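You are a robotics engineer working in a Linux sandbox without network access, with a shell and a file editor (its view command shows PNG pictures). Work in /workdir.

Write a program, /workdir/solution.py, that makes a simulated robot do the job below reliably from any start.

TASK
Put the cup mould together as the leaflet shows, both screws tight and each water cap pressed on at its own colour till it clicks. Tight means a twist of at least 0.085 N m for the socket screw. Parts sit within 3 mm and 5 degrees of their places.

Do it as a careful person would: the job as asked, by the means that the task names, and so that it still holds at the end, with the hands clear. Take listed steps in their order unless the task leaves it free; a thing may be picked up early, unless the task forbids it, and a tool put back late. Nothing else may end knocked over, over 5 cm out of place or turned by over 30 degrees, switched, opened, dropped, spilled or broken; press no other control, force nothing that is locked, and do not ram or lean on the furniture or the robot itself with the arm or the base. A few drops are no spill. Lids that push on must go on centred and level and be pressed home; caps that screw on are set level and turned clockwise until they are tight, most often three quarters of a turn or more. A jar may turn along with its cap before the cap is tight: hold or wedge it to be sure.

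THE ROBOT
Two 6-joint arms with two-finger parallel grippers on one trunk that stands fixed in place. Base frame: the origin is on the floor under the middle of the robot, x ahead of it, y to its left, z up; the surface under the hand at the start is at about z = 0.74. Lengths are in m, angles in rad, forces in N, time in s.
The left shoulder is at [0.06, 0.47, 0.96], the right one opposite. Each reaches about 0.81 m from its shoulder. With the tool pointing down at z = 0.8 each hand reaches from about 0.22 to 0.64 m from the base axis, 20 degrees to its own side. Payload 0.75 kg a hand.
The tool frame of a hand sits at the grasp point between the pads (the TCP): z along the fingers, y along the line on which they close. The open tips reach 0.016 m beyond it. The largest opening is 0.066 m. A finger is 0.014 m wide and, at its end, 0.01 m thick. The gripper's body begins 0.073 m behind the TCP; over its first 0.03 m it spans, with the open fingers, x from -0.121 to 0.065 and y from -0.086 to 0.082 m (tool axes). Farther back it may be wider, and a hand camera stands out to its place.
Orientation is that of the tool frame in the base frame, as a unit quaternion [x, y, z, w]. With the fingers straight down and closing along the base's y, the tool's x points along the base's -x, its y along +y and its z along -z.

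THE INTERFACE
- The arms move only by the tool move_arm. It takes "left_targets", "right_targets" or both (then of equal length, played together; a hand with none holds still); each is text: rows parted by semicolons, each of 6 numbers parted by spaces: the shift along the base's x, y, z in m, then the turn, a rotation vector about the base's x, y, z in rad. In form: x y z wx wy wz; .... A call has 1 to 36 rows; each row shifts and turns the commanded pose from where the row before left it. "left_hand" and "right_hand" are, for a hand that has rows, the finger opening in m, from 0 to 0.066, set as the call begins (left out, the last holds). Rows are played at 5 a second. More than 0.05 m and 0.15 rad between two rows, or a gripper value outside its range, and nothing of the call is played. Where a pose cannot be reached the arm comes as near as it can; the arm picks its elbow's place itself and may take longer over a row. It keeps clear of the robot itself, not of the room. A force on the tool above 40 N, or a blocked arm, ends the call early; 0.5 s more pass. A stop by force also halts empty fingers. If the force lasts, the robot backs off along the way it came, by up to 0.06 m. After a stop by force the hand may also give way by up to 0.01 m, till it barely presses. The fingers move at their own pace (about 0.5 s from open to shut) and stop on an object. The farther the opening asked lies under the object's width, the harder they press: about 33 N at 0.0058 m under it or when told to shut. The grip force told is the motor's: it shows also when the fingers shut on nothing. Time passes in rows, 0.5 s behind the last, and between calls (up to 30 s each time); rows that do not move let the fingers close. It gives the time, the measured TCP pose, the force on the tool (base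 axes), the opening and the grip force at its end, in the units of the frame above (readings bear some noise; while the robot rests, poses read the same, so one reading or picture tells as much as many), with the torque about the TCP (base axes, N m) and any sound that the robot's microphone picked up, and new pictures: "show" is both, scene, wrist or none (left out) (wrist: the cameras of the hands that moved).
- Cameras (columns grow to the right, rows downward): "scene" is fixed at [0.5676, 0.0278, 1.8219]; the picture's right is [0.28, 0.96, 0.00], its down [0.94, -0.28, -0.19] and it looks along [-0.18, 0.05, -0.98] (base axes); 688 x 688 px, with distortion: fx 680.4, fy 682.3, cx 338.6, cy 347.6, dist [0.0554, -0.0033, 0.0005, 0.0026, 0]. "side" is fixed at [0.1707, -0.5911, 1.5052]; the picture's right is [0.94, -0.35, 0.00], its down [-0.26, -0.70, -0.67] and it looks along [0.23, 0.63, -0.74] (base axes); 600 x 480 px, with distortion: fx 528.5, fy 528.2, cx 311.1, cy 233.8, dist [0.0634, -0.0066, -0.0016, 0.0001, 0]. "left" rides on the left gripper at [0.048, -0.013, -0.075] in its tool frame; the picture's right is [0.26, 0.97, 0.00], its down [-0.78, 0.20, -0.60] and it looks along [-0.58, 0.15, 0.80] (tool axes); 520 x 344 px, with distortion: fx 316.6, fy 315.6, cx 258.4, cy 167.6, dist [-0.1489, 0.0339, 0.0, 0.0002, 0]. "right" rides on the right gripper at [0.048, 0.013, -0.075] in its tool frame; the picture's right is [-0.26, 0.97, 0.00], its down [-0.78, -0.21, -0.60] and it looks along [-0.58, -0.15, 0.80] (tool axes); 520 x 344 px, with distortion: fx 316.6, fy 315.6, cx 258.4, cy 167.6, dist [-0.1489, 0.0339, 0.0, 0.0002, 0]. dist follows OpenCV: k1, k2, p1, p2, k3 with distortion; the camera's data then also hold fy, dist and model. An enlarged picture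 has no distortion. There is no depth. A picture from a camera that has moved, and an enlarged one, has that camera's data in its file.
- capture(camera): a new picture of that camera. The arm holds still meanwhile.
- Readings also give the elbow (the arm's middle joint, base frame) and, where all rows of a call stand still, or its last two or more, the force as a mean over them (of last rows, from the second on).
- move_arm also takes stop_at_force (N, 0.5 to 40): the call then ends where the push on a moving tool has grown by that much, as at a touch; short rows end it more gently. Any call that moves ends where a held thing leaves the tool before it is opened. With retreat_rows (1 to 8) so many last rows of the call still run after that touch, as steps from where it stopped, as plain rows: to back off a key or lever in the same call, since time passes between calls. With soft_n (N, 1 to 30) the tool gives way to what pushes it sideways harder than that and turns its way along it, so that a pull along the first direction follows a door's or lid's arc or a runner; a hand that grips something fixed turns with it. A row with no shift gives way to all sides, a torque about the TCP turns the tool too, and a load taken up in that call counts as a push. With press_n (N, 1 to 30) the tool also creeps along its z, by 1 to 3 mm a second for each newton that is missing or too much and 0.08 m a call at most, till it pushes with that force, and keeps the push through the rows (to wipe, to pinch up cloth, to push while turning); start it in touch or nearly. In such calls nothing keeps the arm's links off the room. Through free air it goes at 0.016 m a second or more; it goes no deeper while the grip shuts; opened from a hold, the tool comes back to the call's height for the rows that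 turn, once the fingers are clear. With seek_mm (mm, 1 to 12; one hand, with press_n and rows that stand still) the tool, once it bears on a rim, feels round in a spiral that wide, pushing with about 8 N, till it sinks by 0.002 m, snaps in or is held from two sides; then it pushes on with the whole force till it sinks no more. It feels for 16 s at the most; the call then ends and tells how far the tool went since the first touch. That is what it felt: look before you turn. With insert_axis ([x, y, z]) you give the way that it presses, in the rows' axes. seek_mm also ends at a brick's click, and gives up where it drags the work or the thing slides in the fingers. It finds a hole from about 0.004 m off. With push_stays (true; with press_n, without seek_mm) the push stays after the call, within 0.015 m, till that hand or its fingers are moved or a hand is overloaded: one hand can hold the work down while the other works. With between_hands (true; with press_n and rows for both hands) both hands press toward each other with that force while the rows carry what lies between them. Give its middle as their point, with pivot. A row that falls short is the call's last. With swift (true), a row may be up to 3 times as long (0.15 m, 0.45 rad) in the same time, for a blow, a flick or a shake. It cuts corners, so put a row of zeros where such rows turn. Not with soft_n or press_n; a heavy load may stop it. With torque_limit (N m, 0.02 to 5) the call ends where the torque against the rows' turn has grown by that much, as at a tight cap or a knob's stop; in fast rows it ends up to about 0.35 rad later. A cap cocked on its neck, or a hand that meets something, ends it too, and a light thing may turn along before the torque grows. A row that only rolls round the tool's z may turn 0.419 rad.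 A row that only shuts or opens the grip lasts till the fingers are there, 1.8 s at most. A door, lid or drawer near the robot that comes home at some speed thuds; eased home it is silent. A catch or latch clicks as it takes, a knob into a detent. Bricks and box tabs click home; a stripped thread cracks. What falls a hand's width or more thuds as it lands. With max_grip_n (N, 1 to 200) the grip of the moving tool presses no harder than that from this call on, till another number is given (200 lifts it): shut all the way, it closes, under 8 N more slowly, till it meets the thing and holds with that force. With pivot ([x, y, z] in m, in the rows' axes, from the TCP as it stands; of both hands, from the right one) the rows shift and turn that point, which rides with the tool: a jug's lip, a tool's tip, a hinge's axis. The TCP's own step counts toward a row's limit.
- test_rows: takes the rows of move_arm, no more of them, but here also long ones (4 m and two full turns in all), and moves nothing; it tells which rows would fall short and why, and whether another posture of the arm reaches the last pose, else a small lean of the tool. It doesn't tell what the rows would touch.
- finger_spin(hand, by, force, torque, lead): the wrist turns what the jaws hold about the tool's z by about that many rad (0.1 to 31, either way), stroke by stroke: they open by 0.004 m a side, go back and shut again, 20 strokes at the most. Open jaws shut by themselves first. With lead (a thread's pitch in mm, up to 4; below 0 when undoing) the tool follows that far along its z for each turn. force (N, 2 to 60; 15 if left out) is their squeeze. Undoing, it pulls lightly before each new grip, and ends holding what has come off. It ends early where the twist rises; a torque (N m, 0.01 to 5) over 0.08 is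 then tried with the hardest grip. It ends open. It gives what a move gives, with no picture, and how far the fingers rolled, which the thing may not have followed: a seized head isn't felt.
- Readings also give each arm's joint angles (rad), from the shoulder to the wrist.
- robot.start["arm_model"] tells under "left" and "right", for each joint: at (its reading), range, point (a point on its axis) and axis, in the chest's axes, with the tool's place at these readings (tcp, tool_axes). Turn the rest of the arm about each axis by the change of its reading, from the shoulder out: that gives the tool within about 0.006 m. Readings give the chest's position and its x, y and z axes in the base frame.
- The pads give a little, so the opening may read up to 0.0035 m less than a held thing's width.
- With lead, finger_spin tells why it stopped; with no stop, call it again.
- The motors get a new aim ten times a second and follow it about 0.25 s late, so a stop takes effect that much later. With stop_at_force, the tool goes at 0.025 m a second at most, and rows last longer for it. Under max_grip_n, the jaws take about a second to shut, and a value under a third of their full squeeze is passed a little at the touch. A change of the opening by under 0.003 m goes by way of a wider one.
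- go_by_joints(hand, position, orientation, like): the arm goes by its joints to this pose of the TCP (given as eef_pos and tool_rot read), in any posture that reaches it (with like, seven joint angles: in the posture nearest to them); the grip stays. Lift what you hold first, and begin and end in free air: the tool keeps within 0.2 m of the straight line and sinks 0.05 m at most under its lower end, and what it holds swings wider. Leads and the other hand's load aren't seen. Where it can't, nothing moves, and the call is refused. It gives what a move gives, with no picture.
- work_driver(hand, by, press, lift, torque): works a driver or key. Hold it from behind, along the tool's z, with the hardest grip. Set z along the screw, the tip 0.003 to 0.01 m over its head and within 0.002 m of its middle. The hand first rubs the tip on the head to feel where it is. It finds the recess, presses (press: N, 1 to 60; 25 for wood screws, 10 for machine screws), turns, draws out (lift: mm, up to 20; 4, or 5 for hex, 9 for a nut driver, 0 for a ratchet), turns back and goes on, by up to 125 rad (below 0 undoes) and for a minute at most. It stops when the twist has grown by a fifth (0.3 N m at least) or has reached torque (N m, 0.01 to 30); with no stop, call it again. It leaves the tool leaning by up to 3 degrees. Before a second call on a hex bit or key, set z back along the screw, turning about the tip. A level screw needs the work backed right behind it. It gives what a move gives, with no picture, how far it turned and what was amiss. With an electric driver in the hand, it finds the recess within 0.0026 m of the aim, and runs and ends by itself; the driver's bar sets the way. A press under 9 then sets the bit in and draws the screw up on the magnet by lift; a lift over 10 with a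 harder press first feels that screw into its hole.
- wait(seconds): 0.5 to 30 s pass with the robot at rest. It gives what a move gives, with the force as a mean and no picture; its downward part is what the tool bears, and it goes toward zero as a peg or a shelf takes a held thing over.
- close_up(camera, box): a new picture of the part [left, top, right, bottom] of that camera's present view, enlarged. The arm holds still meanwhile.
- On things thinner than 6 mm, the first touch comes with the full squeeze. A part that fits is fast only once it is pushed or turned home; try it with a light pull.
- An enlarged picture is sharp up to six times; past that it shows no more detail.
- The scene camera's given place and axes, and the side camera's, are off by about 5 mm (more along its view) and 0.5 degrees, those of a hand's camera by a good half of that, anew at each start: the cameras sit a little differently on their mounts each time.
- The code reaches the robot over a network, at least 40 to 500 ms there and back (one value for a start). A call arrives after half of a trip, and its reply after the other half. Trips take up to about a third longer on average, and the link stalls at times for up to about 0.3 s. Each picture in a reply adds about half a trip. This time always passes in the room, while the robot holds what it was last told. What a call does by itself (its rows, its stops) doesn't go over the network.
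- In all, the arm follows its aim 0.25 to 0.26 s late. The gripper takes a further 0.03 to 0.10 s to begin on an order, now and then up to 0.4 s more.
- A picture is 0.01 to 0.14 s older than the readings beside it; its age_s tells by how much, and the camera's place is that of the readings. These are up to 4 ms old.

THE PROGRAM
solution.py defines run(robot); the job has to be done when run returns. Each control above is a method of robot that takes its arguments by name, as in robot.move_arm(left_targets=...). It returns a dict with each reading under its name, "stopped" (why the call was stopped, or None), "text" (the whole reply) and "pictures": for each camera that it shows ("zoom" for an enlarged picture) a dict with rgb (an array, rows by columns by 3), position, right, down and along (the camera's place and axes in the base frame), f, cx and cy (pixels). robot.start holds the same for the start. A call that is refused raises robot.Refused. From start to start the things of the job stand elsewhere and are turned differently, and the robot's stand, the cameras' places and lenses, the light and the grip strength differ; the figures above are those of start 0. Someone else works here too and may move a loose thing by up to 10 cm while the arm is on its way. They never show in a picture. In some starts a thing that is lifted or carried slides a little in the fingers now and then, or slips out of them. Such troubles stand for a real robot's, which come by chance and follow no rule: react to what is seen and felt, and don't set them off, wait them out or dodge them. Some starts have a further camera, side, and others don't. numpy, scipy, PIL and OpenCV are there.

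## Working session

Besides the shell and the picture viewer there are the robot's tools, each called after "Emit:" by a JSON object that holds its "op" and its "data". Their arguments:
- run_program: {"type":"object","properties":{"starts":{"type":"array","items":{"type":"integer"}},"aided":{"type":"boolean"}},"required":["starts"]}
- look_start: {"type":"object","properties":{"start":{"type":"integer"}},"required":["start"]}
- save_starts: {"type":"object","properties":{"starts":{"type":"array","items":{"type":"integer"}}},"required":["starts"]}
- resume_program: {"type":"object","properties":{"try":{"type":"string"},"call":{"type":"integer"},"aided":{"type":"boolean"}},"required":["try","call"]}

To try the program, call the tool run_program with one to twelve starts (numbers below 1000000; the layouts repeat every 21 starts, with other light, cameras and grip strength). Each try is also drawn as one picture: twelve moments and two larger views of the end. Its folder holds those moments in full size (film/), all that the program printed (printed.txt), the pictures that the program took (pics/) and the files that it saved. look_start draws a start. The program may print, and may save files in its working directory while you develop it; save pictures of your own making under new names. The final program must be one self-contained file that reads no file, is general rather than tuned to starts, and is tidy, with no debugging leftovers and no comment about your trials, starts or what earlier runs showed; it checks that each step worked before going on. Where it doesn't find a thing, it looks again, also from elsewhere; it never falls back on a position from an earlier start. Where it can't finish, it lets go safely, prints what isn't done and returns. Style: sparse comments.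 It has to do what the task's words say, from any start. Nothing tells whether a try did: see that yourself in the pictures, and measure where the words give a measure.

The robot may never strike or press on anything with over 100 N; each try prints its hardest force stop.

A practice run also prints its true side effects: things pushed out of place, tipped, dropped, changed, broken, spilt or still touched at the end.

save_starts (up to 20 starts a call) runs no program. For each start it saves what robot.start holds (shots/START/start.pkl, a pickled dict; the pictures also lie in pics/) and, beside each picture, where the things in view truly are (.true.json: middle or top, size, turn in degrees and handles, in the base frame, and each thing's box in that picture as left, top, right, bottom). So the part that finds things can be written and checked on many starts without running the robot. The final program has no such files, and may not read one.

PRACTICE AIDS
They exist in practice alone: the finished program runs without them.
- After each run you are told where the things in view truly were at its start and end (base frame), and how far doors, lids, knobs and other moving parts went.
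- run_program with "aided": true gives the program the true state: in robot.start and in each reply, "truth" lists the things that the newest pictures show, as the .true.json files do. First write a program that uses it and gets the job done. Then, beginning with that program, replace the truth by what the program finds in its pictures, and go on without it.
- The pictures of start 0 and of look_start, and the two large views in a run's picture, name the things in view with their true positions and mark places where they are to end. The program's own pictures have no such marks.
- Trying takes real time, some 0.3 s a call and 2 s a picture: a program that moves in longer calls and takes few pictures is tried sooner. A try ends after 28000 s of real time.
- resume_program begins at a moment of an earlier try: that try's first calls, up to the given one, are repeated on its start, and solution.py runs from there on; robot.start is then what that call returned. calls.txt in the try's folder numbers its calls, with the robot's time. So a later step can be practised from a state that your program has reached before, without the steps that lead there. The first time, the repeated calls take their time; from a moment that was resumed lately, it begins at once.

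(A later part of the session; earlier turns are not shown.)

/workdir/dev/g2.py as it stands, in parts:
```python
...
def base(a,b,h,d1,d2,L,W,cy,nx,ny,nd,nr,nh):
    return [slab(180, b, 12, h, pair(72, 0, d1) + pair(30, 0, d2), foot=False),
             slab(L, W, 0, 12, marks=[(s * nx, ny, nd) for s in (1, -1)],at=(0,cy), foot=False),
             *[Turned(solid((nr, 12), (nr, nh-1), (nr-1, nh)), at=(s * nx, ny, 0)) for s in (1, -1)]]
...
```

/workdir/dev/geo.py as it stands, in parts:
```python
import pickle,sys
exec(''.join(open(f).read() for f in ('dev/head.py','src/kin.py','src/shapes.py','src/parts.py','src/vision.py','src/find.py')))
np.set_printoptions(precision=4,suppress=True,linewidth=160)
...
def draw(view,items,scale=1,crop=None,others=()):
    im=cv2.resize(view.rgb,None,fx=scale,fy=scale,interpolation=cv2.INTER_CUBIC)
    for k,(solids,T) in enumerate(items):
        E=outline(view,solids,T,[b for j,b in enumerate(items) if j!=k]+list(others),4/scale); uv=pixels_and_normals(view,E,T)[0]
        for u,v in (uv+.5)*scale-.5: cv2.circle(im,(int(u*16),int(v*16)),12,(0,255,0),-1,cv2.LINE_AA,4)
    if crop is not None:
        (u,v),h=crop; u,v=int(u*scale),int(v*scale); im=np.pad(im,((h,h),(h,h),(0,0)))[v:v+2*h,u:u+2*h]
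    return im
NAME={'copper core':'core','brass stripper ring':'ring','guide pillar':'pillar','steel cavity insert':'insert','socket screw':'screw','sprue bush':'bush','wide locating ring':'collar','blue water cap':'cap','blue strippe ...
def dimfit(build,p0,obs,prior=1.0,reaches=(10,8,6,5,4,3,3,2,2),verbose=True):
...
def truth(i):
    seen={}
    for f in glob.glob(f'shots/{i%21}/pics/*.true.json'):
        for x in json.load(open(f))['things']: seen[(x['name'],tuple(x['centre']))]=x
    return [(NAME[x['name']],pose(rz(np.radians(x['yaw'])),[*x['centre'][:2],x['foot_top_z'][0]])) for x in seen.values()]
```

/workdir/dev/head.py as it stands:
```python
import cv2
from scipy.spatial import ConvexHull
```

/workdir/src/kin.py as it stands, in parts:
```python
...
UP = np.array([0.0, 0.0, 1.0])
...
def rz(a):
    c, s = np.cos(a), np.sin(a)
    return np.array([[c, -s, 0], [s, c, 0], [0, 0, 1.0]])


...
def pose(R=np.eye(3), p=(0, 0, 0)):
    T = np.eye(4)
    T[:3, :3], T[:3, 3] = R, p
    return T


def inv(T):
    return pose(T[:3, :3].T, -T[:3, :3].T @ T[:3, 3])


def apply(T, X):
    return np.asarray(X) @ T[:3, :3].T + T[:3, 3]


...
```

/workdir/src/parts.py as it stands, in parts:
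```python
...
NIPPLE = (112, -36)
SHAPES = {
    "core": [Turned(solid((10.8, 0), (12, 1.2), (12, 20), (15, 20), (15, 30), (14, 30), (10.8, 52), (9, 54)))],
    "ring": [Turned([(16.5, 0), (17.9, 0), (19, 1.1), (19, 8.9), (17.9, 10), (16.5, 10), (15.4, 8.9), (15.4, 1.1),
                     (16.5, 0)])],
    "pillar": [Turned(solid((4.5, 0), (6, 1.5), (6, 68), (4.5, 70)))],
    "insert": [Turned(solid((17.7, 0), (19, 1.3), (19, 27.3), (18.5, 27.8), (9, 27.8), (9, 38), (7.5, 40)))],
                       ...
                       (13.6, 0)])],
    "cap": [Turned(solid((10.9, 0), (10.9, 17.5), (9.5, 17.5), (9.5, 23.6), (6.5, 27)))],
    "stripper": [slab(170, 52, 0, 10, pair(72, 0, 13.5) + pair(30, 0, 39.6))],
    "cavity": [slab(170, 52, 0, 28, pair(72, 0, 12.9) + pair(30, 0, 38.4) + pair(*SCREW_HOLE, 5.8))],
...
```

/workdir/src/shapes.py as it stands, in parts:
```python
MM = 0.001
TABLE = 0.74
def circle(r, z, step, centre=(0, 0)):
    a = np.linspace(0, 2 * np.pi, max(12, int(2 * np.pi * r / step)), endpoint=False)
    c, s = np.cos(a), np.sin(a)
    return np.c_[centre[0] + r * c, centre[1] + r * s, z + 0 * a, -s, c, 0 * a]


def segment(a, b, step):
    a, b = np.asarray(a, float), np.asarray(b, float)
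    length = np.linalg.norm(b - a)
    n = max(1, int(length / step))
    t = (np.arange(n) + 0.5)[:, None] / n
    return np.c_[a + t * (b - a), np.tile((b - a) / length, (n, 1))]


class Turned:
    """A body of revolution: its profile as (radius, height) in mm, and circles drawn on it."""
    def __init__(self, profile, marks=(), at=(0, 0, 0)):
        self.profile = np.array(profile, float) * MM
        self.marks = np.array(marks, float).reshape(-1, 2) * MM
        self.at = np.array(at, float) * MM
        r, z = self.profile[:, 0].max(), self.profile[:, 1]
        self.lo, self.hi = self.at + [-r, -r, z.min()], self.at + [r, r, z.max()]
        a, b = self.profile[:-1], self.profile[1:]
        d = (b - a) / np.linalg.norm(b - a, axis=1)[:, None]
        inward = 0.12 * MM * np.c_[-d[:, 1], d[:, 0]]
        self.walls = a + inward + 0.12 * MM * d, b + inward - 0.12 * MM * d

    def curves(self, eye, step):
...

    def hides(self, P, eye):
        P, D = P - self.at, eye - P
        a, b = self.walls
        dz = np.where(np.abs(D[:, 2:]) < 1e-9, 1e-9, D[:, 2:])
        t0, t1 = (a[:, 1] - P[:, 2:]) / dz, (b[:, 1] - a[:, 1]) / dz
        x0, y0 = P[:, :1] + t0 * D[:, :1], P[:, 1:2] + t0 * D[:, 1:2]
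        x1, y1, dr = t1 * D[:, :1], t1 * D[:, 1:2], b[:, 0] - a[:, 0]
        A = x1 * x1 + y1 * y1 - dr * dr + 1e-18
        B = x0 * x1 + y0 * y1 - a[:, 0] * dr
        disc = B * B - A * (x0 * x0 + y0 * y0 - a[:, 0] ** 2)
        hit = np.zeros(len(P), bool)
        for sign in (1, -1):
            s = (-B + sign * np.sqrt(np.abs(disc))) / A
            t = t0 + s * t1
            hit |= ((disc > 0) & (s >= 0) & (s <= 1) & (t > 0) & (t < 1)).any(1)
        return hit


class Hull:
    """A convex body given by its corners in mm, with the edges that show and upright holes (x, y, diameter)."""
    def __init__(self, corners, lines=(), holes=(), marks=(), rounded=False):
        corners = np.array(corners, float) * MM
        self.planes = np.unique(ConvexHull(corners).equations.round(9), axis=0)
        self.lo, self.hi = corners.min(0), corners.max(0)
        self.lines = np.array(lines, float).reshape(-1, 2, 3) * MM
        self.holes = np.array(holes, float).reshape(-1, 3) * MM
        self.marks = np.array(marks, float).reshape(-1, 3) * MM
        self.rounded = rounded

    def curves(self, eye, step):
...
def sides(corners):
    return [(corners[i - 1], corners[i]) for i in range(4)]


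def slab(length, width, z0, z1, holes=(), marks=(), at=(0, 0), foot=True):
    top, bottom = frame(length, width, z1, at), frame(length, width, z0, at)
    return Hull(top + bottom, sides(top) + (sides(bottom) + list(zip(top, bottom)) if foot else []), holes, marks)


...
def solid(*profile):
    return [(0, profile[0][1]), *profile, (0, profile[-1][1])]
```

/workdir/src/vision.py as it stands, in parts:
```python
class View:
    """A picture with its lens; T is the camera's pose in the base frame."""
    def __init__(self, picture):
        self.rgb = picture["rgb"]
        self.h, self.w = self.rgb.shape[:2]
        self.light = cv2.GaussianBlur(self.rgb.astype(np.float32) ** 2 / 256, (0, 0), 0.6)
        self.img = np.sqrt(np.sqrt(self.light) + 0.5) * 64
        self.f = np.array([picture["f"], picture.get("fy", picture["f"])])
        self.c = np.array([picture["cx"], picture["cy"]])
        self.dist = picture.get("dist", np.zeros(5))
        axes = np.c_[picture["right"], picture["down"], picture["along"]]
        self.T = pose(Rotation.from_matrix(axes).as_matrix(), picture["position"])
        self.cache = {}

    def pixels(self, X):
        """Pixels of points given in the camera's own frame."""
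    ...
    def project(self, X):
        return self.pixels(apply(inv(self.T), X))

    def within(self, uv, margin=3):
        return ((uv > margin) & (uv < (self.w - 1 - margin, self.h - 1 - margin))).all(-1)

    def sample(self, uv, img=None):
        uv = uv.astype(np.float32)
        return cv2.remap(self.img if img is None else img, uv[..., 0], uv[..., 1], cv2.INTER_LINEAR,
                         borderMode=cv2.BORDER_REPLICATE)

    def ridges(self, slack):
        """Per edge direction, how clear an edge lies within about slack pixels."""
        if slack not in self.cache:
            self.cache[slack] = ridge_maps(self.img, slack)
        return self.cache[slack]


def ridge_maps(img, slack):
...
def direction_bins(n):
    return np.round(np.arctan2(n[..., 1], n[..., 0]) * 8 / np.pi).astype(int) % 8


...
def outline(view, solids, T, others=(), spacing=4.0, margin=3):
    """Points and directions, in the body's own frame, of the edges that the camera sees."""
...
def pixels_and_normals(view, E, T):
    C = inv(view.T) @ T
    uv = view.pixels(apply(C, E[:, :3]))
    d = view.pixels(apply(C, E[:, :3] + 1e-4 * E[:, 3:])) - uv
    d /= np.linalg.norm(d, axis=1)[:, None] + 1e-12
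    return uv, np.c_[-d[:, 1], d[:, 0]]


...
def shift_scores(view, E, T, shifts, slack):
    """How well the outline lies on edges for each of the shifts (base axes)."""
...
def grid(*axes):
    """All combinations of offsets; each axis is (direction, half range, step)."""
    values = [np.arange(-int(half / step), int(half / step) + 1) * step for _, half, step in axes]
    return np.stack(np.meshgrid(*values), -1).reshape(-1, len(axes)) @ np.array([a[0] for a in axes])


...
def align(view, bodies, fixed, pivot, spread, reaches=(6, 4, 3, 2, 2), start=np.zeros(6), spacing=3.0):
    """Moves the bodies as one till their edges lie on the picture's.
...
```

View /workdir/my/z.png

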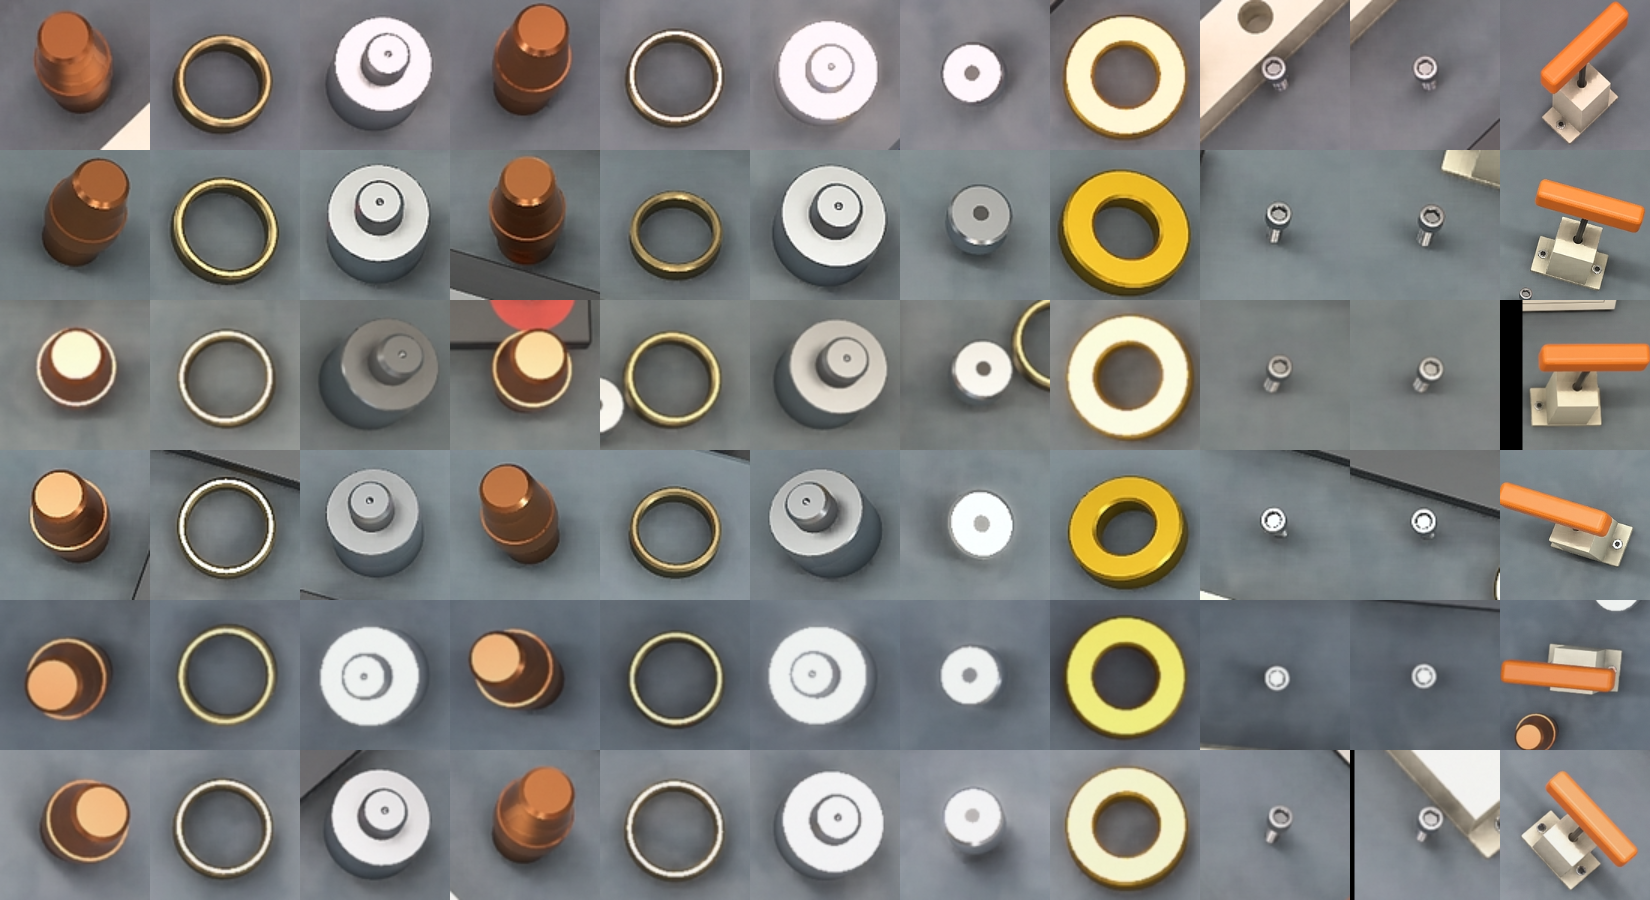

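```bash
cd /workdir && python - <<'E'
s=open('src/parts.py').read()
a=s.index('}\n',s.index('    "rack"'))
s=s[:a]+'''    "key": [slab(80, 16, 0, 100, foot=False), slab(60, 34, 0, 42, foot=False)],
    "leaflet": [Hull(SHEET + [(x, 150, 0) for x, _, _ in SHEET[:2]] + [(x, -4, 0) for x, _, _ in SHEET[:2]],
                     sides(SHEET))],
'''+s[a:]
s=s.replace('SHAPES = {','SHEET = [(-210, 0, 10), (210, 0, 10), (210, 145, 267), (-210, 145, 267)]\nSHAPES = {')
open('src/parts.py','w').write(s)
E
cat > src/find.py <<'E'


AREA = np.array([(0.16, -0.66), (0.84, 0.68)])
X, Y = np.eye(3)[:2]


def plan_view(view, height, step):
    """Where a grid of points at this height over the table lies in the picture, and the grid's x and y."""
    x, y = (np.arange(a, b, step) for a, b in AREA.T)
    return view.project(np.stack([*np.meshgrid(x, y), np.full((len(y), len(x)), TABLE + height)], -1)), x, y


def best_places(maps, x, y, points, channels, count):
    """Slides and turns a flat pattern over the maps; channels(yaw) tells which map each of its points reads."""
    step = x[1] - x[0]
    pad = int(np.abs(points[:, :2]).max() * 1.5 / step)
    maps = np.pad(maps, ((0, 0), (pad, pad), (pad, pad)))
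    best, yaw = np.zeros((2, len(y), len(x)), np.float32)
    for a in np.radians(np.arange(-90, 90, 3)):
        score = np.zeros_like(best)
        for (i, j, _), k in zip(np.round(points @ rz(a).T / step).astype(int) + pad, channels(a)):
            score += maps[k, j:j + len(y), i:i + len(x)]
        yaw[score > best] = a
        best = np.maximum(best, score)
    out = []
    for _ in range(count):
        j, i = np.unravel_index(best.argmax(), best.shape)
        out.append(pose(rz(yaw[j, i]), (x[i], y[j], TABLE)))
        cv2.circle(best, (int(i), int(j)), int(0.025 / step), 0, -1)
    return out


def flat_search(view, solid, count):
    """Likely poses, but for half a turn, of a flat-topped body on the table."""
    uv, x, y = plan_view(view, solid.hi[2], 0.002)
    E = np.vstack(solid.curves(UP, 0.006))
    E = E[E[:, 2] > solid.hi[2] - 1e-6]
    maps = ridge_maps(view.sample(uv), 2) * view.within(uv)
    return best_places(maps, x, y, E[:, :3], lambda a: direction_bins(E[:, 3:] @ rz(a + np.pi / 2).T), count)


def table_colour(view):
    uv = plan_view(view, 0, 0.01)[0][:, 12:50]
    seen = view.within(uv)
    return np.median(view.sample(uv, view.rgb)[seen] if seen.any() else view.rgb.reshape(-1, 3), 0) + 1.0


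def tint(view, uv):
    """How much warmer (red over blue) and redder (red over green) than the table the picture is there."""
    r, g, b = np.moveaxis((view.sample(uv, view.rgb) + 1.0) / view.white, -1, 0)
    return (r - b) / (r + b), (r - g) / (r + g)


def find_key(view):
    handle = SHAPES["key"][0]
    uv, x, y = plan_view(view, handle.hi[2] - 0.004, 0.002)
    warm, red = tint(view, uv)
    orange = (warm > 0.3) & (warm > 1.3 * red) & (red > 0.1) & view.within(uv)
    inside = grid((X, 0.037, 0.004), (Y, 0.005, 0.005))
    around = np.vstack([grid((X, 0.037, 0.004)) + s * 0.018 * Y for s in (1, -1)])
    maps = np.array([orange, -0.5 * orange], np.float32)
    return best_places(maps, x, y, np.vstack([inside, around]), lambda a: [0] * len(inside) + [1] * len(around), 1)[0]


def find_leaflet(view, base):
    """The sheet stands behind the mould, and is brighter than what lies around it."""
    sheet = SHAPES["leaflet"][0]
    E = np.vstack(sheet.curves(UP, 0.02))
    inward = np.cross(np.cross(*sheet.lines[:2, 1] - sheet.lines[:2, 0]), E[:, 3:])
    inward /= np.linalg.norm(inward, axis=1)[:, None]
    grey = np.log(view.rgb.mean(2, dtype=np.float32) + 10)
    shifts = grid((base[:3, 0], 0.16, 0.004), (base[:3, 1], 0.12, 0.004))
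    best = (-np.inf, None)
    for a in np.radians(np.arange(-30, 31, 2)):
        T = base @ pose(rz(a), 0.27 * Y)
        inner, outer = (view.project((apply(T, E[:, :3] + k * inward) + shifts[:, None]).astype(np.float32))
                        for k in (0.003, -0.015))
        score = (np.minimum(view.sample(inner, grey) - view.sample(outer, grey), 0.4) * view.within(outer)).sum(1)
        best = max(best, (score.max(), pose(p=shifts[score.argmax()]) @ T), key=lambda b: b[0])
    return best[1]


def clearest(views, point):
    """The view in which the point lies farthest from the border."""
    def room(view):
        uv = view.project(point)
        return min(*uv, *((view.w, view.h) - uv))
    return max(views, key=room)


def pixel_size(view, point):
    return np.linalg.norm(view.T[:3, 3] - point) / view.f[0]


def match(view, solids, T, others):
    """How well a body's edges show (0 to 1), how much of it is in sight, and its tint."""
    spacing = min(4.0, 0.003 / pixel_size(view, T[:3, 3]))
    E = outline(view, solids, T, others, spacing)
    if len(E) < 8:
        return 0.0, 0.0, (0.0, 0.0)
    sight = len(E) / len(outline(view, solids, T, (), spacing, -1e4))
    colour = [float(c.mean()) for c in tint(view, pixels_and_normals(view, E, T)[0][None])]
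    return float(shift_scores(view, E, T, np.zeros((1, 3)), 2)[0]), sight, colour


def cell_search(view, solids, T, half):
    """The best place for the body within half of T on its plane, and its score."""
    size = pixel_size(view, T[:3, 3])
    E = outline(view, solids, T, (), max(4.0, np.linalg.norm(solids[0].hi - solids[0].lo) / size / 12), -1e4)
    shifts = grid((X, half + size, 3 * size), (Y, half + size, 3 * size))
    scores = shift_scores(view, E, T, shifts, 4)
    return scores.max(), pose(p=shifts[scores.argmax()]) @ T


def slide(view, solids, T, others, reach=5):
    """The pose on its plane in which the body fits the picture best."""
    turn = 1e-6 if isinstance(solids[0], Turned) and T[2, 2] > 0.9 else 0.05
    spread = [0.004, 0.004, 1e-6, 1e-6, 1e-6, turn]
    return align(view, [(solids, T)], others, T[:3, 3], spread, (reach, 4, 3, 2, 2))[0] @ T
E
python - <<'E'
s=open('/workdir/src/vision.py').read()
s=s.replace("        self.cache = {}\n","        self.cache = {}\n        self.white = np.ones(3)\n")
open('/workdir/src/vision.py','w').write(s)
E
cat > dev/h10.py <<'E'
exec(open('dev/geo.py').read())
import time
ims=[]
for i in (21,23,26,29,31,33):
    t0=time.time()
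    d=pickle.load(open(f'runs/008_start{i}/d.pkl','rb')); v=View(d['scene'])
    T=flat_search(v,SHAPES['base'][0],1)[0]; z=View(d['mould']); bodies=[(SHAPES['base'],T),(SHAPES['rack'],T@pose(p=(0,.137,0)))]
    D,sh,C=align(z,bodies,[],T[:3,3],[.01,.01,.01,.01,.01,.03],(10,8,6,4,3,2,2)); A=D@T
    tr=truth(i); pl=max((T for k,T in tr if k=='pillar'),key=lambda T:T[1,3]); B=pose(rz(-np.pi/2),[pl[0,3]-.137,pl[1,3]-.1,.74])
    tiles=[View(t) for t in d['tiles']]
    for t in tiles+[v]: t.T=B@inv(A)@t.T
    w=table_colour(v)
    for t in tiles+[v]: t.white=w
    K=find_key(v); L=find_leaflet(v,B); print(i,w,(inv(B)@K)[:3,3],(inv(B)@L)[:3,3],time.time()-t0)
    fixed=[(SHAPES['base'],B),(SHAPES['rack'],B@pose(p=(0,.137,0))),(SHAPES['key'],K),(SHAPES['leaflet'],L)]
    ims.append(draw(v,fixed))
    fixed+=[(SHAPES[k],T) for k,T in tr if k in('stripper','cavity','runner','pillar')]
    for k in ('core','insert','collar','ring','cap','bush','screw'):
        C=[]
        for x in np.arange(.2,.8,.04):
            for y in np.arange(-.62,.66,.04):
                p=np.array([x,y,.74]); t=clearest(tiles,p+[0,0,.015])
                if t.within(t.project(p),-20): C.append((*cell_search(t,SHAPES[k],pose(p=p),.02),t))
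        C.sort(key=lambda c:-c[0]); out=[]
        for s,T,t in C[:14]:
            T=slide(t,SHAPES[k],T,fixed); m=match(t,SHAPES[k],T,fixed)
            near=min(tr,key=lambda a:np.linalg.norm((a[1]-T)[:2,3])); dist=np.linalg.norm((near[1]-T)[:2,3])
            if m[1]>.5 and all(np.linalg.norm((T-o[1])[:2,3])>.005 for o in out): out.append((m[0],T,f"{m[0]:.2f}/{s:.2f} w{m[2][0]:.2f} r{m[2][1]:.2f} {near[0] if dist<.03 else T[:2,3].round(2)}{'*' if dist<.002 and near[0]==k else ''}"))
        out.sort(key=lambda o:-o[0]); print('  ',k,' | '.join(o[2] for o in out[:4]))
    print(time.time()-t0)
cv2.imwrite('my/z.png',cv2.resize(np.vstack([np.hstack(ims[i:i+3]) for i in(0,3)]),None,fx=.8,fy=.8,interpolation=cv2.INTER_AREA)[...,::-1])
E
time python dev/h10.py
```

```text
21 [142. 142. 148.] [0.248 0.136 0.   ] [-0.008  0.238  0.   ] 6.562120199203491
   core 0.72/0.74 w0.29 r0.17 core* | 0.66/0.71 w0.12 r0.05 ring | 0.64/0.69 w0.31 r0.18 core* | 0.50/0.57 w0.16 r0.06 ring
   insert 0.83/0.82 w0.03 r0.02 insert* | 0.81/0.82 w0.04 r0.03 insert* | 0.60/0.50 w0.06 r0.04 [0.49 0.44] | 0.58/0.55 w-0.15 r-0.06 [0.35 0.32]
   collar 0.86/0.87 w0.29 r0.10 collar* | 0.42/0.49 w0.05 r0.02 ring | 0.41/0.49 w0.08 r0.03 ring | 0.39/0.47 w0.07 r0.03 ring
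   ring 0.88/0.89 w0.13 r0.05 ring* | 0.86/0.88 w0.21 r0.08 ring* | 0.56/0.65 w-0.11 r-0.03 stripper | 0.55/0.65 w-0.09 r-0.02 stripper
   cap 0.74/0.79 w0.42 r0.39 [0.35 0.14] | 0.67/0.74 w-0.31 r-0.12 cap* | 0.60/0.67 w0.03 r0.02 bush | 0.53/0.65 w0.03 r0.02 insert
   bush 0.76/0.79 w0.03 r0.02 bush* | 0.67/0.67 w0.05 r0.03 [0.46 0.06] | 0.63/0.68 w0.25 r0.10 collar | 0.63/0.68 w0.05 r0.04 [ 0.46 -0.  ]
   screw 0.80/0.78 w0.05 r0.04 [0.41 0.09] | 0.79/0.82 w-0.15 r-0.01 [0.42 0.14] | 0.79/0.82 w0.07 r0.04 screw* | 0.79/0.75 w0.05 r0.03 [ 0.41 -0.03]
39.61783242225647
23 [130. 140. 144.] [0.244 0.138 0.   ] [-0.052  0.258  0.   ] 5.117879629135132
   core 0.69/0.73 w0.32 r0.18 core* | 0.69/0.72 w0.29 r0.17 core* | 0.61/0.65 w0.18 r0.06 ring | 0.45/0.60 w0.04 r0.02 insert
   insert 0.81/0.82 w0.03 r0.02 insert* | 0.79/0.82 w0.03 r0.02 insert* | 0.55/0.48 w-0.19 r-0.10 stripper | 0.53/0.49 w0.08 r0.04 cavity
   collar 0.84/0.85 w0.52 r0.13 collar* | 0.43/0.53 w0.06 r0.02 ring | 0.39/0.48 w0.08 r0.03 ring | 0.37/0.49 w0.03 r0.02 insert
   ring 0.87/0.89 w0.21 r0.07 ring* | 0.82/0.85 w0.23 r0.08 ring* | 0.57/0.64 w-0.13 r-0.05 stripper | 0.50/0.65 w-0.18 r-0.08 stripper
   cap 0.75/0.80 w0.42 r0.39 [ 0.28 -0.08] | 0.73/0.78 w-0.33 r-0.14 cap* | 0.57/0.68 w0.06 r0.04 insert | 0.55/0.66 w0.06 r0.04 insert
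   bush 0.72/0.73 w0.03 r0.02 bush* | 0.60/0.67 w0.28 r0.26 [ 0.28 -0.09] | 0.59/0.62 w0.05 r0.03 [ 0.41 -0.1 ] | 0.57/0.64 w-0.25 r-0.11 cap
   screw 0.72/0.75 w0.05 r0.03 screw* | 0.71/0.77 w0.04 r0.02 screw*
38.36727428436279
26 [142. 147. 146.] [0.246 0.138 0.   ] [0.076 0.218 0.   ] 6.886136531829834
   core 0.85/0.87 w0.16 r0.09 core* | 0.83/0.85 w0.24 r0.12 core* | 0.66/0.70 w0.10 r0.04 ring | 0.60/0.65 w0.15 r0.05 ring
   insert 0.80/0.80 w0.03 r0.02 insert* | 0.64/0.65 w0.03 r0.01 insert* | 0.57/0.52 w0.06 r0.03 [0.51 0.5 ] | 0.56/0.52 w-0.19 r-0.09 stripper
   collar 0.84/0.85 w0.27 r0.10 collar* | 0.45/0.46 w0.06 r0.02 ring | 0.38/0.44 w0.08 r0.03 ring | 0.36/0.45 w0.03 r0.01 insert
   ring 0.87/0.89 w0.12 r0.05 ring* | 0.86/0.88 w0.19 r0.06 ring* | 0.53/0.61 w0.11 r0.06 core | 0.52/0.64 w-0.16 r-0.07 [0.38 0.57]
   cap 0.73/0.78 w0.40 r0.38 [0.35 0.12] | 0.69/0.74 w-0.32 r-0.13 cap* | 0.66/0.72 w0.27 r0.16 core | 0.58/0.69 w0.36 r0.19 core
   bush 0.74/0.77 w0.03 r0.02 bush* | 0.66/0.67 w0.06 r0.03 [0.51 0.15] | 0.65/0.66 w0.06 r0.03 [0.51 0.21] | 0.56/0.64 w0.25 r0.23 [0.35 0.12]
   screw 0.75/0.76 w0.04 r0.02 screw* | 0.73/0.76 w0.04 r0.02 screw* | 0.65/0.64 w0.06 r0.04 [0.46 0.12] | 0.58/0.60 w0.06 r0.04 [0.46 0.24]
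42.701184034347534
29 [145. 156. 163.] [0.248 0.132 0.   ] [0.028 0.242 0.   ] 7.359277009963989
   core 0.82/0.85 w0.27 r0.14 core* | 0.74/0.73 w0.28 r0.16 core* | 0.67/0.71 w0.12 r0.04 ring | 0.56/0.61 w0.18 r0.06 ring
   insert 0.78/0.79 w0.03 r0.02 insert* | 0.78/0.79 w0.03 r0.01 insert* | 0.60/0.52 w0.06 r0.03 [0.51 0.29] | 0.58/0.52 w0.07 r0.03 cavity
   collar 0.84/0.84 w0.49 r0.11 collar* | 0.45/0.54 w0.08 r0.03 ring | 0.43/0.52 w0.06 r0.02 ring | 0.38/0.47 w0.02 r0.01 insert
   ring 0.88/0.89 w0.15 r0.06 ring* | 0.86/0.88 w0.21 r0.07 ring* | 0.58/0.69 w-0.11 r-0.05 [0.37 0.26] | 0.52/0.67 w-0.16 r-0.09 [0.4  0.31]
   cap 0.75/0.78 w0.42 r0.40 [0.36 0.02] | 0.73/0.75 w-0.34 r-0.16 cap* | 0.60/0.68 w0.40 r0.21 core | 0.57/0.66 w0.05 r0.03 insert
   bush 0.75/0.80 w0.05 r0.02 bush* | 0.65/0.67 w0.06 r0.03 [0.51 0.06] | 0.63/0.67 w0.05 r0.03 [ 0.51 -0.  ] | 0.61/0.65 w0.34 r0.32 [0.36 0.03]
   screw 0.80/0.72 w0.06 r0.03 [0.56 0.15] | 0.78/0.81 w0.03 r0.01 screw* | 0.74/0.77 w0.04 r0.02 screw* | 0.52/0.66 w0.07 r0.04 [ 0.25 -0.06]
41.80114150047302
31 [128. 138. 148.] [0.246 0.134 0.   ] [0.004 0.238 0.   ] 5.80461573600769
   core 0.81/0.83 w0.29 r0.15 core* | 0.80/0.83 w0.26 r0.14 core* | 0.63/0.68 w0.09 r0.03 ring | 0.59/0.64 w0.10 r0.03 ring
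   insert 0.83/0.80 w0.05 r0.02 insert* | 0.80/0.78 w0.05 r0.02 insert* | 0.58/0.54 w0.05 r0.02 [0.49 0.12] | 0.57/0.53 w0.05 r0.02 cavity
   collar 0.87/0.86 w0.39 r0.10 collar* | 0.40/0.48 w0.07 r0.02 ring | 0.39/0.46 w0.08 r0.03 ring | 0.36/0.42 w0.03 r0.02 insert
   ring 0.88/0.90 w0.17 r0.05 ring* | 0.86/0.88 w0.21 r0.07 ring* | 0.51/0.64 w-0.08 r-0.01 [0.37 0.18] | 0.49/0.58 w0.06 r0.03 insert
   cap 0.71/0.76 w0.43 r0.41 [ 0.39 -0.16] | 0.63/0.69 w-0.33 r-0.13 cap* | 0.62/0.68 w0.37 r0.20 core | 0.60/0.65 w0.36 r0.19 core
   bush 0.74/0.70 w0.04 r0.02 [ 0.46 -0.09] | 0.73/0.71 w0.04 r0.02 [ 0.46 -0.15] | 0.72/0.74 w0.03 r0.02 bush* | 0.63/0.68 w0.27 r0.09 collar
   screw 0.85/0.84 w0.06 r0.03 [ 0.5  -0.24] | 0.84/0.82 w0.06 r0.03 [ 0.41 -0.18] | 0.84/0.83 w0.04 r0.02 screw* | 0.84/0.82 w0.06 r0.03 [ 0.41 -0.06]
37.493571043014526
33 [152. 160. 170.] [0.242 0.134 0.   ] [0.064 0.246 0.   ] 7.226503133773804
   core 0.82/0.84 w0.26 r0.14 core* | 0.68/0.72 w0.30 r0.17 core* | 0.62/0.68 w0.10 r0.04 ring | 0.62/0.67 w0.10 r0.04 ring
   insert 0.84/0.84 w0.04 r0.02 insert* | 0.83/0.80 w0.04 r0.02 insert* | 0.58/0.49 w0.06 r0.03 cavity | 0.56/0.50 w0.07 r0.03 [0.46 0.28]
   collar 0.84/0.84 w0.28 r0.10 collar* | 0.43/0.49 w0.05 r0.02 ring | 0.41/0.49 w0.06 r0.02 ring | 0.39/0.50 w0.03 r0.02 insert
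   ring 0.87/0.88 w0.14 r0.05 ring* | 0.86/0.88 w0.14 r0.06 ring* | 0.57/0.63 w-0.08 r-0.02 stripper | 0.48/0.62 w-0.15 r-0.05 [0.34 0.23]
   cap 0.71/0.78 w0.38 r0.36 [ 0.27 -0.06] | 0.68/0.73 w-0.33 r-0.14 cap* | 0.59/0.68 w0.06 r0.03 insert | 0.58/0.64 w0.36 r0.19 core
   bush 0.67/0.72 w0.04 r0.02 bush* | 0.66/0.66 w0.05 r0.03 [ 0.46 -0.05] | 0.62/0.65 w0.05 r0.03 [0.46 0.01] | 0.61/0.65 w0.22 r0.21 [ 0.26 -0.06]
   screw 0.74/0.67 w0.06 r0.04 [ 0.41 -0.08] | 0.72/0.76 w0.05 r0.02 screw* | 0.69/0.76 w0.04 r0.02 screw* | 0.67/0.62 w0.05 r0.03 [0.41 0.04]
44.932249784469604
real	4m5.648s
user	3m59.812s
sys	0m6.643s
```

View /workdir/my/z.png

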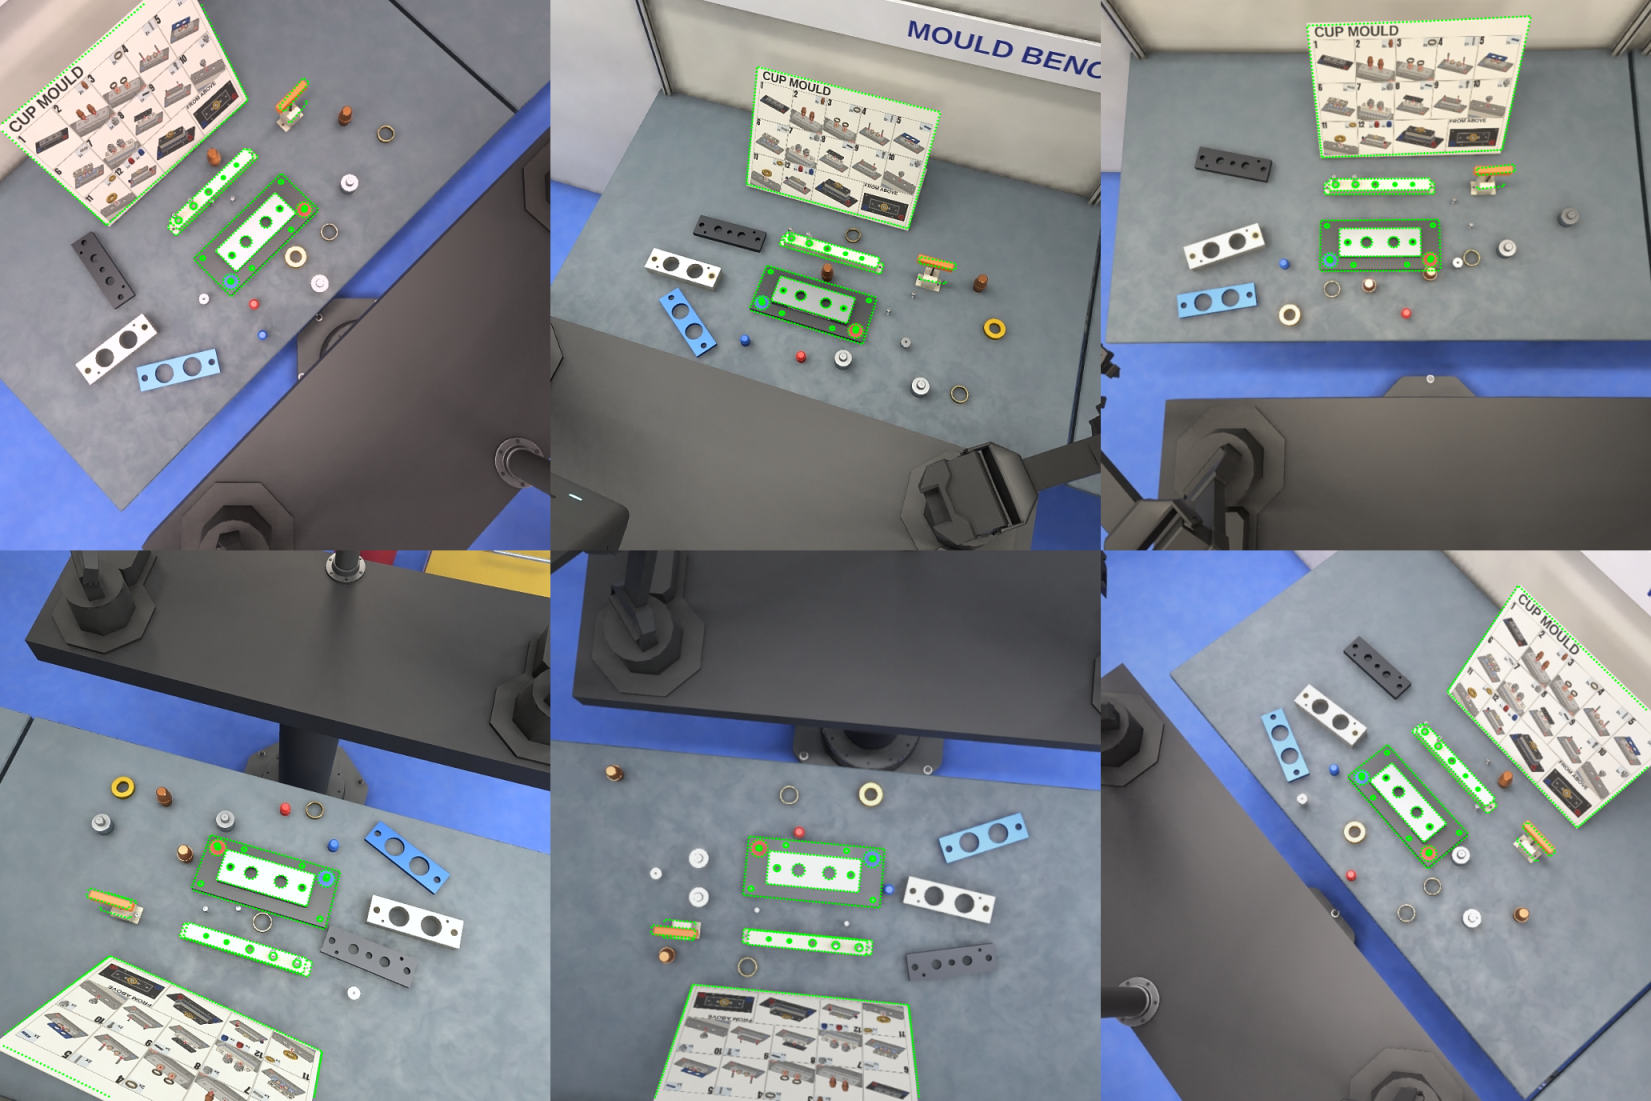

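```bash
cd /workdir && python - <<'E'
s=open('src/shapes.py').read()
s=s.replace('''    def hides(self, P, eye):
        P, D = P - self.at, eye - P
''','''    def gap(self, P):
        """About how far the points lie outside it, hollows and undercuts counted as filled."""
        P = P - self.at
        r, z = np.hypot(P[..., :1], P[..., 1:2]), P[..., 2:]
        steps = self.profile[self.profile[:, 0] > 0]
        return np.maximum(np.maximum(r - steps[:, 0], z - steps[:, 1]).min(-1), steps[0, 1] - P[..., 2])

    def hides(self, P, eye):
        P, D = P - self.at, eye - P
''').replace('''    def hides(self, P, eye):
        D = eye - P
''','''    def gap(self, P):
        return (P @ self.planes[:, :3].T + self.planes[:, 3]).max(-1)

    def hides(self, P, eye):
        D = eye - P
''').replace('''        self.lo, self.hi = corners.min(0), corners.max(0)
''','''        self.lo, self.hi = corners.min(0), corners.max(0)
        self.skin = np.vstack([segment(a, b, 0.006)[:, :3] for a, b in combinations(corners[:8], 2)])
''').replace('''        a, b = self.profile[:-1], self.profile[1:]
''','''        self.skin = np.vstack([circle(r, z, 0.006)[:, :3] for r, z in self.profile]) + self.at
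        a, b = self.profile[:-1], self.profile[1:]
''')
open('src/shapes.py','w').write(s)
s=open('src/parts.py').read()
s=s.replace('''    "cap": [Turned(solid((10.9, 0), (10.9, 17.5), (9.5, 17.5), (9.5, 23.6), (6.5, 27)))],
''','''    **dict.fromkeys(("red cap", "blue cap"), [Turned(solid((10.9, 0), (10.9, 17.5), (9.5, 17.5), (9.5, 23.6), (6.5, 27)))]),
''').replace('''slab(60, 34, 0, 42, foot=False)]''','''slab(30, 26, 0, 42, at=(-21, 0)), slab(54, 26, 0, 3, at=(-21, 0))]''')
open('src/parts.py','w').write(s)
E
cat > dev/head.py <<'E'
from itertools import combinations

import cv2
import numpy as np
from scipy.spatial import ConvexHull
from scipy.spatial.transform import Rotation
E
sed -i '1,2d' src/kin.py
cat > src/world.py <<'E'


PLATES = ("stripper", "cavity", "runner")
COUNT = {"stripper": 1, "cavity": 1, "runner": 1, "pillar": 2, "collar": 1, "ring": 2, "insert": 2, "core": 2,
         "red cap": 1, "blue cap": 1, "bush": 1, "screw": 2}
HALF_TURN = pose(rz(np.pi))


class Trouble(Exception):
    """A step did not work."""


class Thing:
    def __init__(self, kind, T):
        self.kind, self.T, self.solids = kind, T, SHAPES[kind]
        self.loose = kind in COUNT

    @property
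    def body(self):
        return self.solids, self.T

    @property
    def middle(self):
        return apply(self.T, (self.solids[0].lo + self.solids[0].hi) / 2)


def gap(P, bodies):
    """How far each of the points lies from the nearest body, up to 0.05."""
    out = np.full(P.shape[:-1], 0.05)
    for solids, T in bodies:
        local = apply(inv(T), P)
        for s in solids:
            near = ((local > s.lo - 0.05) & (local < s.hi + 0.05)).all(-1)
            if near.any():
                out[near] = np.minimum(out[near], s.gap(local[near]))
    return out


def colour_fits(kind, warm, red):
    if kind == "red cap":
        return red > 0.2 and red > 0.72 * warm
    if kind == "blue cap":
        return warm < -0.12
    if kind == "stripper":
        return warm < -0.04
    if kind in ("core", "collar"):
        return warm > 0.1 and red < 0.72 * warm
    return -0.08 < warm < (0.45 if kind == "ring" else 0.2)


class World:
    """What stands where. Its frame is the base frame, but for the scene camera's error along the table."""

    def __init__(self, robot):
        self.robot = robot
        self.things = []
        self.corrections = {}

    def bodies(self, *but):
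        return [t.body for t in self.things if t not in but]

    def one(self, kind):
        return next(t for t in self.things if t.kind == kind)

    def missing(self):
        return [k for k, n in COUNT.items() if sum(t.kind == k for t in self.things) < n]

    def picture(self, camera, box=None, white=None):
        if box is None:
            view = View(self.robot.capture(camera=camera)["pictures"][camera])
        else:
            view = View(self.robot.close_up(camera=camera, box=[int(b) for b in box])["pictures"]["zoom"])
        view.T = self.corrections.get(camera, np.eye(4)) @ view.T
        view.white = table_colour(view) if white is None else white
        return view

    def enlarge(self, camera, whole, uv, size):
        size = min(int(size), whole.w)
        extent = np.array([size, size * whole.h // whole.w])
        corner = np.clip(uv - extent / 2, 0, (whole.w, whole.h) - extent).astype(int)
        return self.picture(camera, [*corner, *(corner + extent)], whole.white)

    def mould_view(self, camera, whole, base):
        points = np.vstack([apply(base @ pose(p=(0, y, z)), SHAPES["base"][1].skin) for y, z in ((0, 0.06), (0.09, 0))])
        uv = whole.project(points)
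        size = (np.ptp(uv, axis=0) * (1, whole.w / whole.h)).max()
        return self.enlarge(camera, whole, (uv.min(0) + uv.max(0)) / 2, size + 16)

    def tiles(self, camera, whole):
        """Enlarged pictures that cover the table."""
        uv = plan_view(whole, 0.02, 0.02)[0][2:-2, 3:-3].reshape(-1, 2)
        uv = uv[whole.within(uv)]
        size = int(whole.w * 0.00062 / pixel_size(whole, self.one("base").middle))
        extent = np.array([size, size * whole.h // whole.w])
        counts = np.maximum(np.ceil((np.ptp(uv, axis=0) - 30) / (extent - 30)), 1).astype(int)
        us, vs = (np.linspace(a, b, n) for a, b, n in zip(uv.min(0) + extent / 2, uv.max(0) - extent / 2, counts))
        return [self.enlarge(camera, whole, np.array([u, v]), size) for u in us for v in vs
                if (np.abs(uv - (u, v)) < extent / 2 - 15).all(1).sum() > 6]

    def find_fixtures(self, camera):
        whole = self.picture(camera)
        for guess in flat_search(whole, SHAPES["base"][0], 3):
            view = self.mould_view(camera, whole, guess)
            fits = [(*align(view, [(SHAPES["base"], T)], [], T[:3, 3], [0.01] * 5 + [0.03], (10, 8, 6, 4, 3, 2, 2))[:2], T)
                    for T in (guess, guess @ HALF_TURN)]
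            D, share, T = max(fits, key=lambda f: f[1])
            if share > 0.55:
                break
        else:
            raise Trouble("the mould's base is not in sight")
        seen, eye = D @ T, view.T[:3, 3]
        place = eye + (seen[:3, 3] - eye) * (TABLE - eye[2]) / (seen[2, 3] - eye[2])
        base = pose(rz(np.arctan2(seen[1, 0], seen[0, 0])), place)
        self.corrections[camera] = base @ inv(seen)
        for v in (whole, view):
            v.T = self.corrections[camera] @ v.T
        warm = tint(view, view.project(apply(base, [[(s * (NIPPLE[0] + 10) * MM, NIPPLE[1] * MM, 0.012) for s in (1, -1)]])))[0]
        self.red_side = 1 if warm[0, 0] > warm[0, 1] else -1
        self.things = [Thing("base", base), Thing("leaflet", find_leaflet(whole, base))]
        tiles = self.tiles(camera, whole)
        for kind, guesses in (("rack", flat_search(whole, SHAPES["rack"][0], 2)), ("key", [find_key(whole)])):
            fits = [self.try_fit(tiles, kind, T @ turn) for T in guesses for turn in (np.eye(4), HALF_TURN)]
            self.things.append(Thing(kind, max(fits, key=lambda f: f[0])[1]))
        return whole, tiles

    def try_fit(self, views, kind, T, others=()):
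        """A score for such a thing near T, and the pose in which it fits best."""
        thing, others = Thing(kind, T), [*self.bodies(), *others]
        view = clearest(views, thing.middle)
        thing.T = slide(view, thing.solids, T, others)
        return self.score(view, thing, others), thing.T

    def score(self, view, thing, others):
        score, sight, colour = match(view, thing.solids, thing.T, others)
        if thing.loose and not colour_fits(thing.kind, *colour):
            return 0.0
        return score * min(1.0, 0.5 + sight)

    def has_room(self, kind, T):
        if kind == "pillar" and np.linalg.norm(self.rack_holes() - T[:3, 3], axis=1).min() < 0.003:
            return all(np.linalg.norm(t.T[:3, 3] - T[:3, 3]) > 0.01 for t in self.things if t.kind == kind)
        return gap(apply(T, SHAPES[kind][0].skin), self.bodies()).min() > -0.0025

    def rack_holes(self):
        rack = self.one("rack")
        return apply(rack.T, [(x, y, 0.004) for x, y, d in rack.solids[0].holes if d > 0.012])

    def accept(self, views, guesses, least, others=()):
        """Takes in the best of the guesses, (kind, pose) pairs, for the things that are missing."""
        fits = [(*self.try_fit(views, kind, T, others), kind) for kind, T in guesses]
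        for score, T, kind in sorted(fits, key=lambda f: -f[0]):
            if score > least and kind in self.missing() and self.has_room(kind, T):
                thing = Thing(kind, T)
                if self.score(clearest(views, thing.middle), thing, [*self.bodies(), *others]) > least:
                    self.things.append(thing)

    def strange_spots(self, views, others):
        """Places on the table near which a picture shows edges that no known thing explains."""
        spots = np.array([(x, y, TABLE) for x in np.arange(*AREA[:, 0], 0.04) for y in np.arange(*AREA[:, 1], 0.04)])
        strange = {}
        for view in views:
            known = np.zeros((view.h, view.w), np.uint8)
            for solids, T in [*self.bodies(), *others]:
                for s in solids:
                    P = apply(inv(view.T) @ T, s.skin)
                    uv = view.pixels(P[(P[:, 2] > 0.01) & (np.hypot(P[:, 0], P[:, 1]) < 1.4 * P[:, 2])])
                    if len(uv) > 2:
                        cv2.fillConvexPoly(known, cv2.convexHull(uv.astype(np.int32)), 1)
            edges = (view.ridges(2).max(0) > 0.45) & (cv2.dilate(known, np.ones((9, 9))) == 0)
            strange[view] = cv2.distanceTransform((~edges).astype(np.uint8), cv2.DIST_L2, 3)
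        for spot in spots:
            view = clearest(views, spot + 0.01 * UP)
            uv, reach = view.project(spot + 0.01 * UP), 0.036 / pixel_size(view, spot)
            if view.within(uv, -reach / 2) and view.sample(uv[None, None], strange[view])[0, 0] < reach:
                yield spot

    def guesses(self, views, kind, poses, count):
        found = [cell_search(clearest(views, T[:3, 3] + 0.015 * UP), SHAPES[kind], T, 0.02) for T in poses]
        out = []
        for score, T in sorted(found, key=lambda f: -f[0]):
            if score > 0.4 and len(out) < count and self.has_room(kind, T):
                if all(np.abs(T - U).max() > 0.004 for _, U in out):
                    out.append((kind, T))
        return out

    def find_parts(self, whole, views, others=(), least=0.55):
        """Looks for the parts that are missing, standing on the table, in the rack or on the mould's base."""
        plates = [k for k in self.missing() if k in PLATES]
        self.accept(views, [(k, T) for k in plates for T in flat_search(whole, SHAPES[k][0], 4)], least, others)
        if "pillar" in self.missing():
            self.accept(views, [("pillar", pose(p=p)) for p in self.rack_holes()], least, others)
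        ledge = apply(self.one("base").T, grid((X, 0.12, 0.04), (Y, 0.04, 0.04)) + 0.012 * UP)
        for on_table in (True, False):
            kinds = [k for k in self.missing() if k not in PLATES]
            spots = list(self.strange_spots(views, others)) if on_table and kinds else ledge
            for group in ([k for k in kinds if k != "screw"], [k for k in kinds if k == "screw"]):
                poses = [pose(p=p) for p in spots]
                self.accept(views, [g for k in group for g in self.guesses(views, k, poses, 6)], least, others)
E
sed -i "s#'src/find.py')#'src/find.py','src/world.py')#; s/'blue water cap':'cap'/'blue water cap':'blue cap'/" dev/geo.py
cat >> dev/geo.py <<'E'
class FakeWorld(World):
    def __init__(s,d): World.__init__(s,None); s.d=d
    def mk(s,p,camera,white=None):
        v=View(p); v.T=s.corrections.get(camera,np.eye(4))@v.T; v.white=table_colour(v) if white is None else white; return v
    def picture(s,camera,box=None,white=None): return s.mk(s.d[camera],camera)
    def mould_view(s,camera,whole,base): return s.mk(s.d['mould'],camera,whole.white)
    def tiles(s,camera,whole): return [s.mk(t,camera,whole.white) for t in s.d['tiles']]
def true_base(i):
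    pl=max((T for k,T in truth(i) if k=='pillar'),key=lambda T:T[1,3]); return pose(rz(-np.pi/2),[pl[0,3]-.137,pl[1,3]-.1,.74])
def compare(w,i):
    D=true_base(i)@inv(w.one('base').T); txt=[]
    for k,T in truth(i):
        c=[np.linalg.norm((D@t.T-T)[:3,3])*1e3 for t in w.things if t.kind==k]
        if not c or min(c)>1.5: txt.append(f'{k}:{min(c+[999]):.1f}')
    return txt
E
cat > dev/h11.py <<'E'
exec(open('dev/geo.py').read())
import time
ims=[]
for i in (21,23,26,29,31,33):
    t0=time.time(); d=pickle.load(open(f'runs/008_start{i}/d.pkl','rb')); w=FakeWorld(d)
    whole,tiles=w.find_fixtures('scene'); t1=time.time(); w.find_parts(whole,tiles)
    print(i,w.missing(),compare(w,i),w.red_side,[((inv(w.one('base').T)@w.one(k).T)[:2,[0,3]].T.round(3).tolist()) for k in('rack','key')],round(t1-t0),round(time.time()-t1))
    pickle.dump([(t.kind,t.T) for t in w.things],open(f'my/w{i}.pkl','wb'))
    t=clearest(tiles,w.one('key').middle); ims.append(draw(t,w.bodies(),2,(t.project(w.one('key').middle),220)))
cv2.imwrite('my/z.png',np.vstack([np.hstack(ims[i:i+3]) for i in(0,3)])[...,::-1])
E
time python dev/h11.py
```

```text
21 [] ['core:301.4', 'screw:45.6'] 1 [[[1.0, 0.0], [0.0, 0.137]], [[-1.0, 0.0], [0.247, 0.138]]] 8 29
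23 [] [] 1 [[[1.0, 0.0], [0.0, 0.137]], [[-1.0, -0.0], [0.24, 0.14]]] 8 27
26 [] [] 1 [[[1.0, 0.0], [-0.0, 0.137]], [[0.993, 0.12], [0.243, 0.136]]] 7 21
29 [] ['screw:63.0'] 1 [[[1.0, 0.0], [0.0, 0.137]], [[-1.0, 0.005], [0.251, 0.134]]] 6 21
31 [] ['stripper:2.1', 'insert:1.7', 'core:4.7', 'ring:1.6', 'insert:2.2', 'bush:1.8', 'collar:2.0', 'screw:141.7', 'screw:139.0'] 1 [[[1.0, 0.0], [0.0, 0.137]], [[-1.0, -0.013], [0.246, 0.137]]] 6 17
33 [] [] 1 [[[1.0, -0.0], [-0.0, 0.137]], [[1.0, 0.0], [0.24, 0.138]]] 7 25
real	3m3.935s
user	2m56.483s
sys	0m8.147s
```

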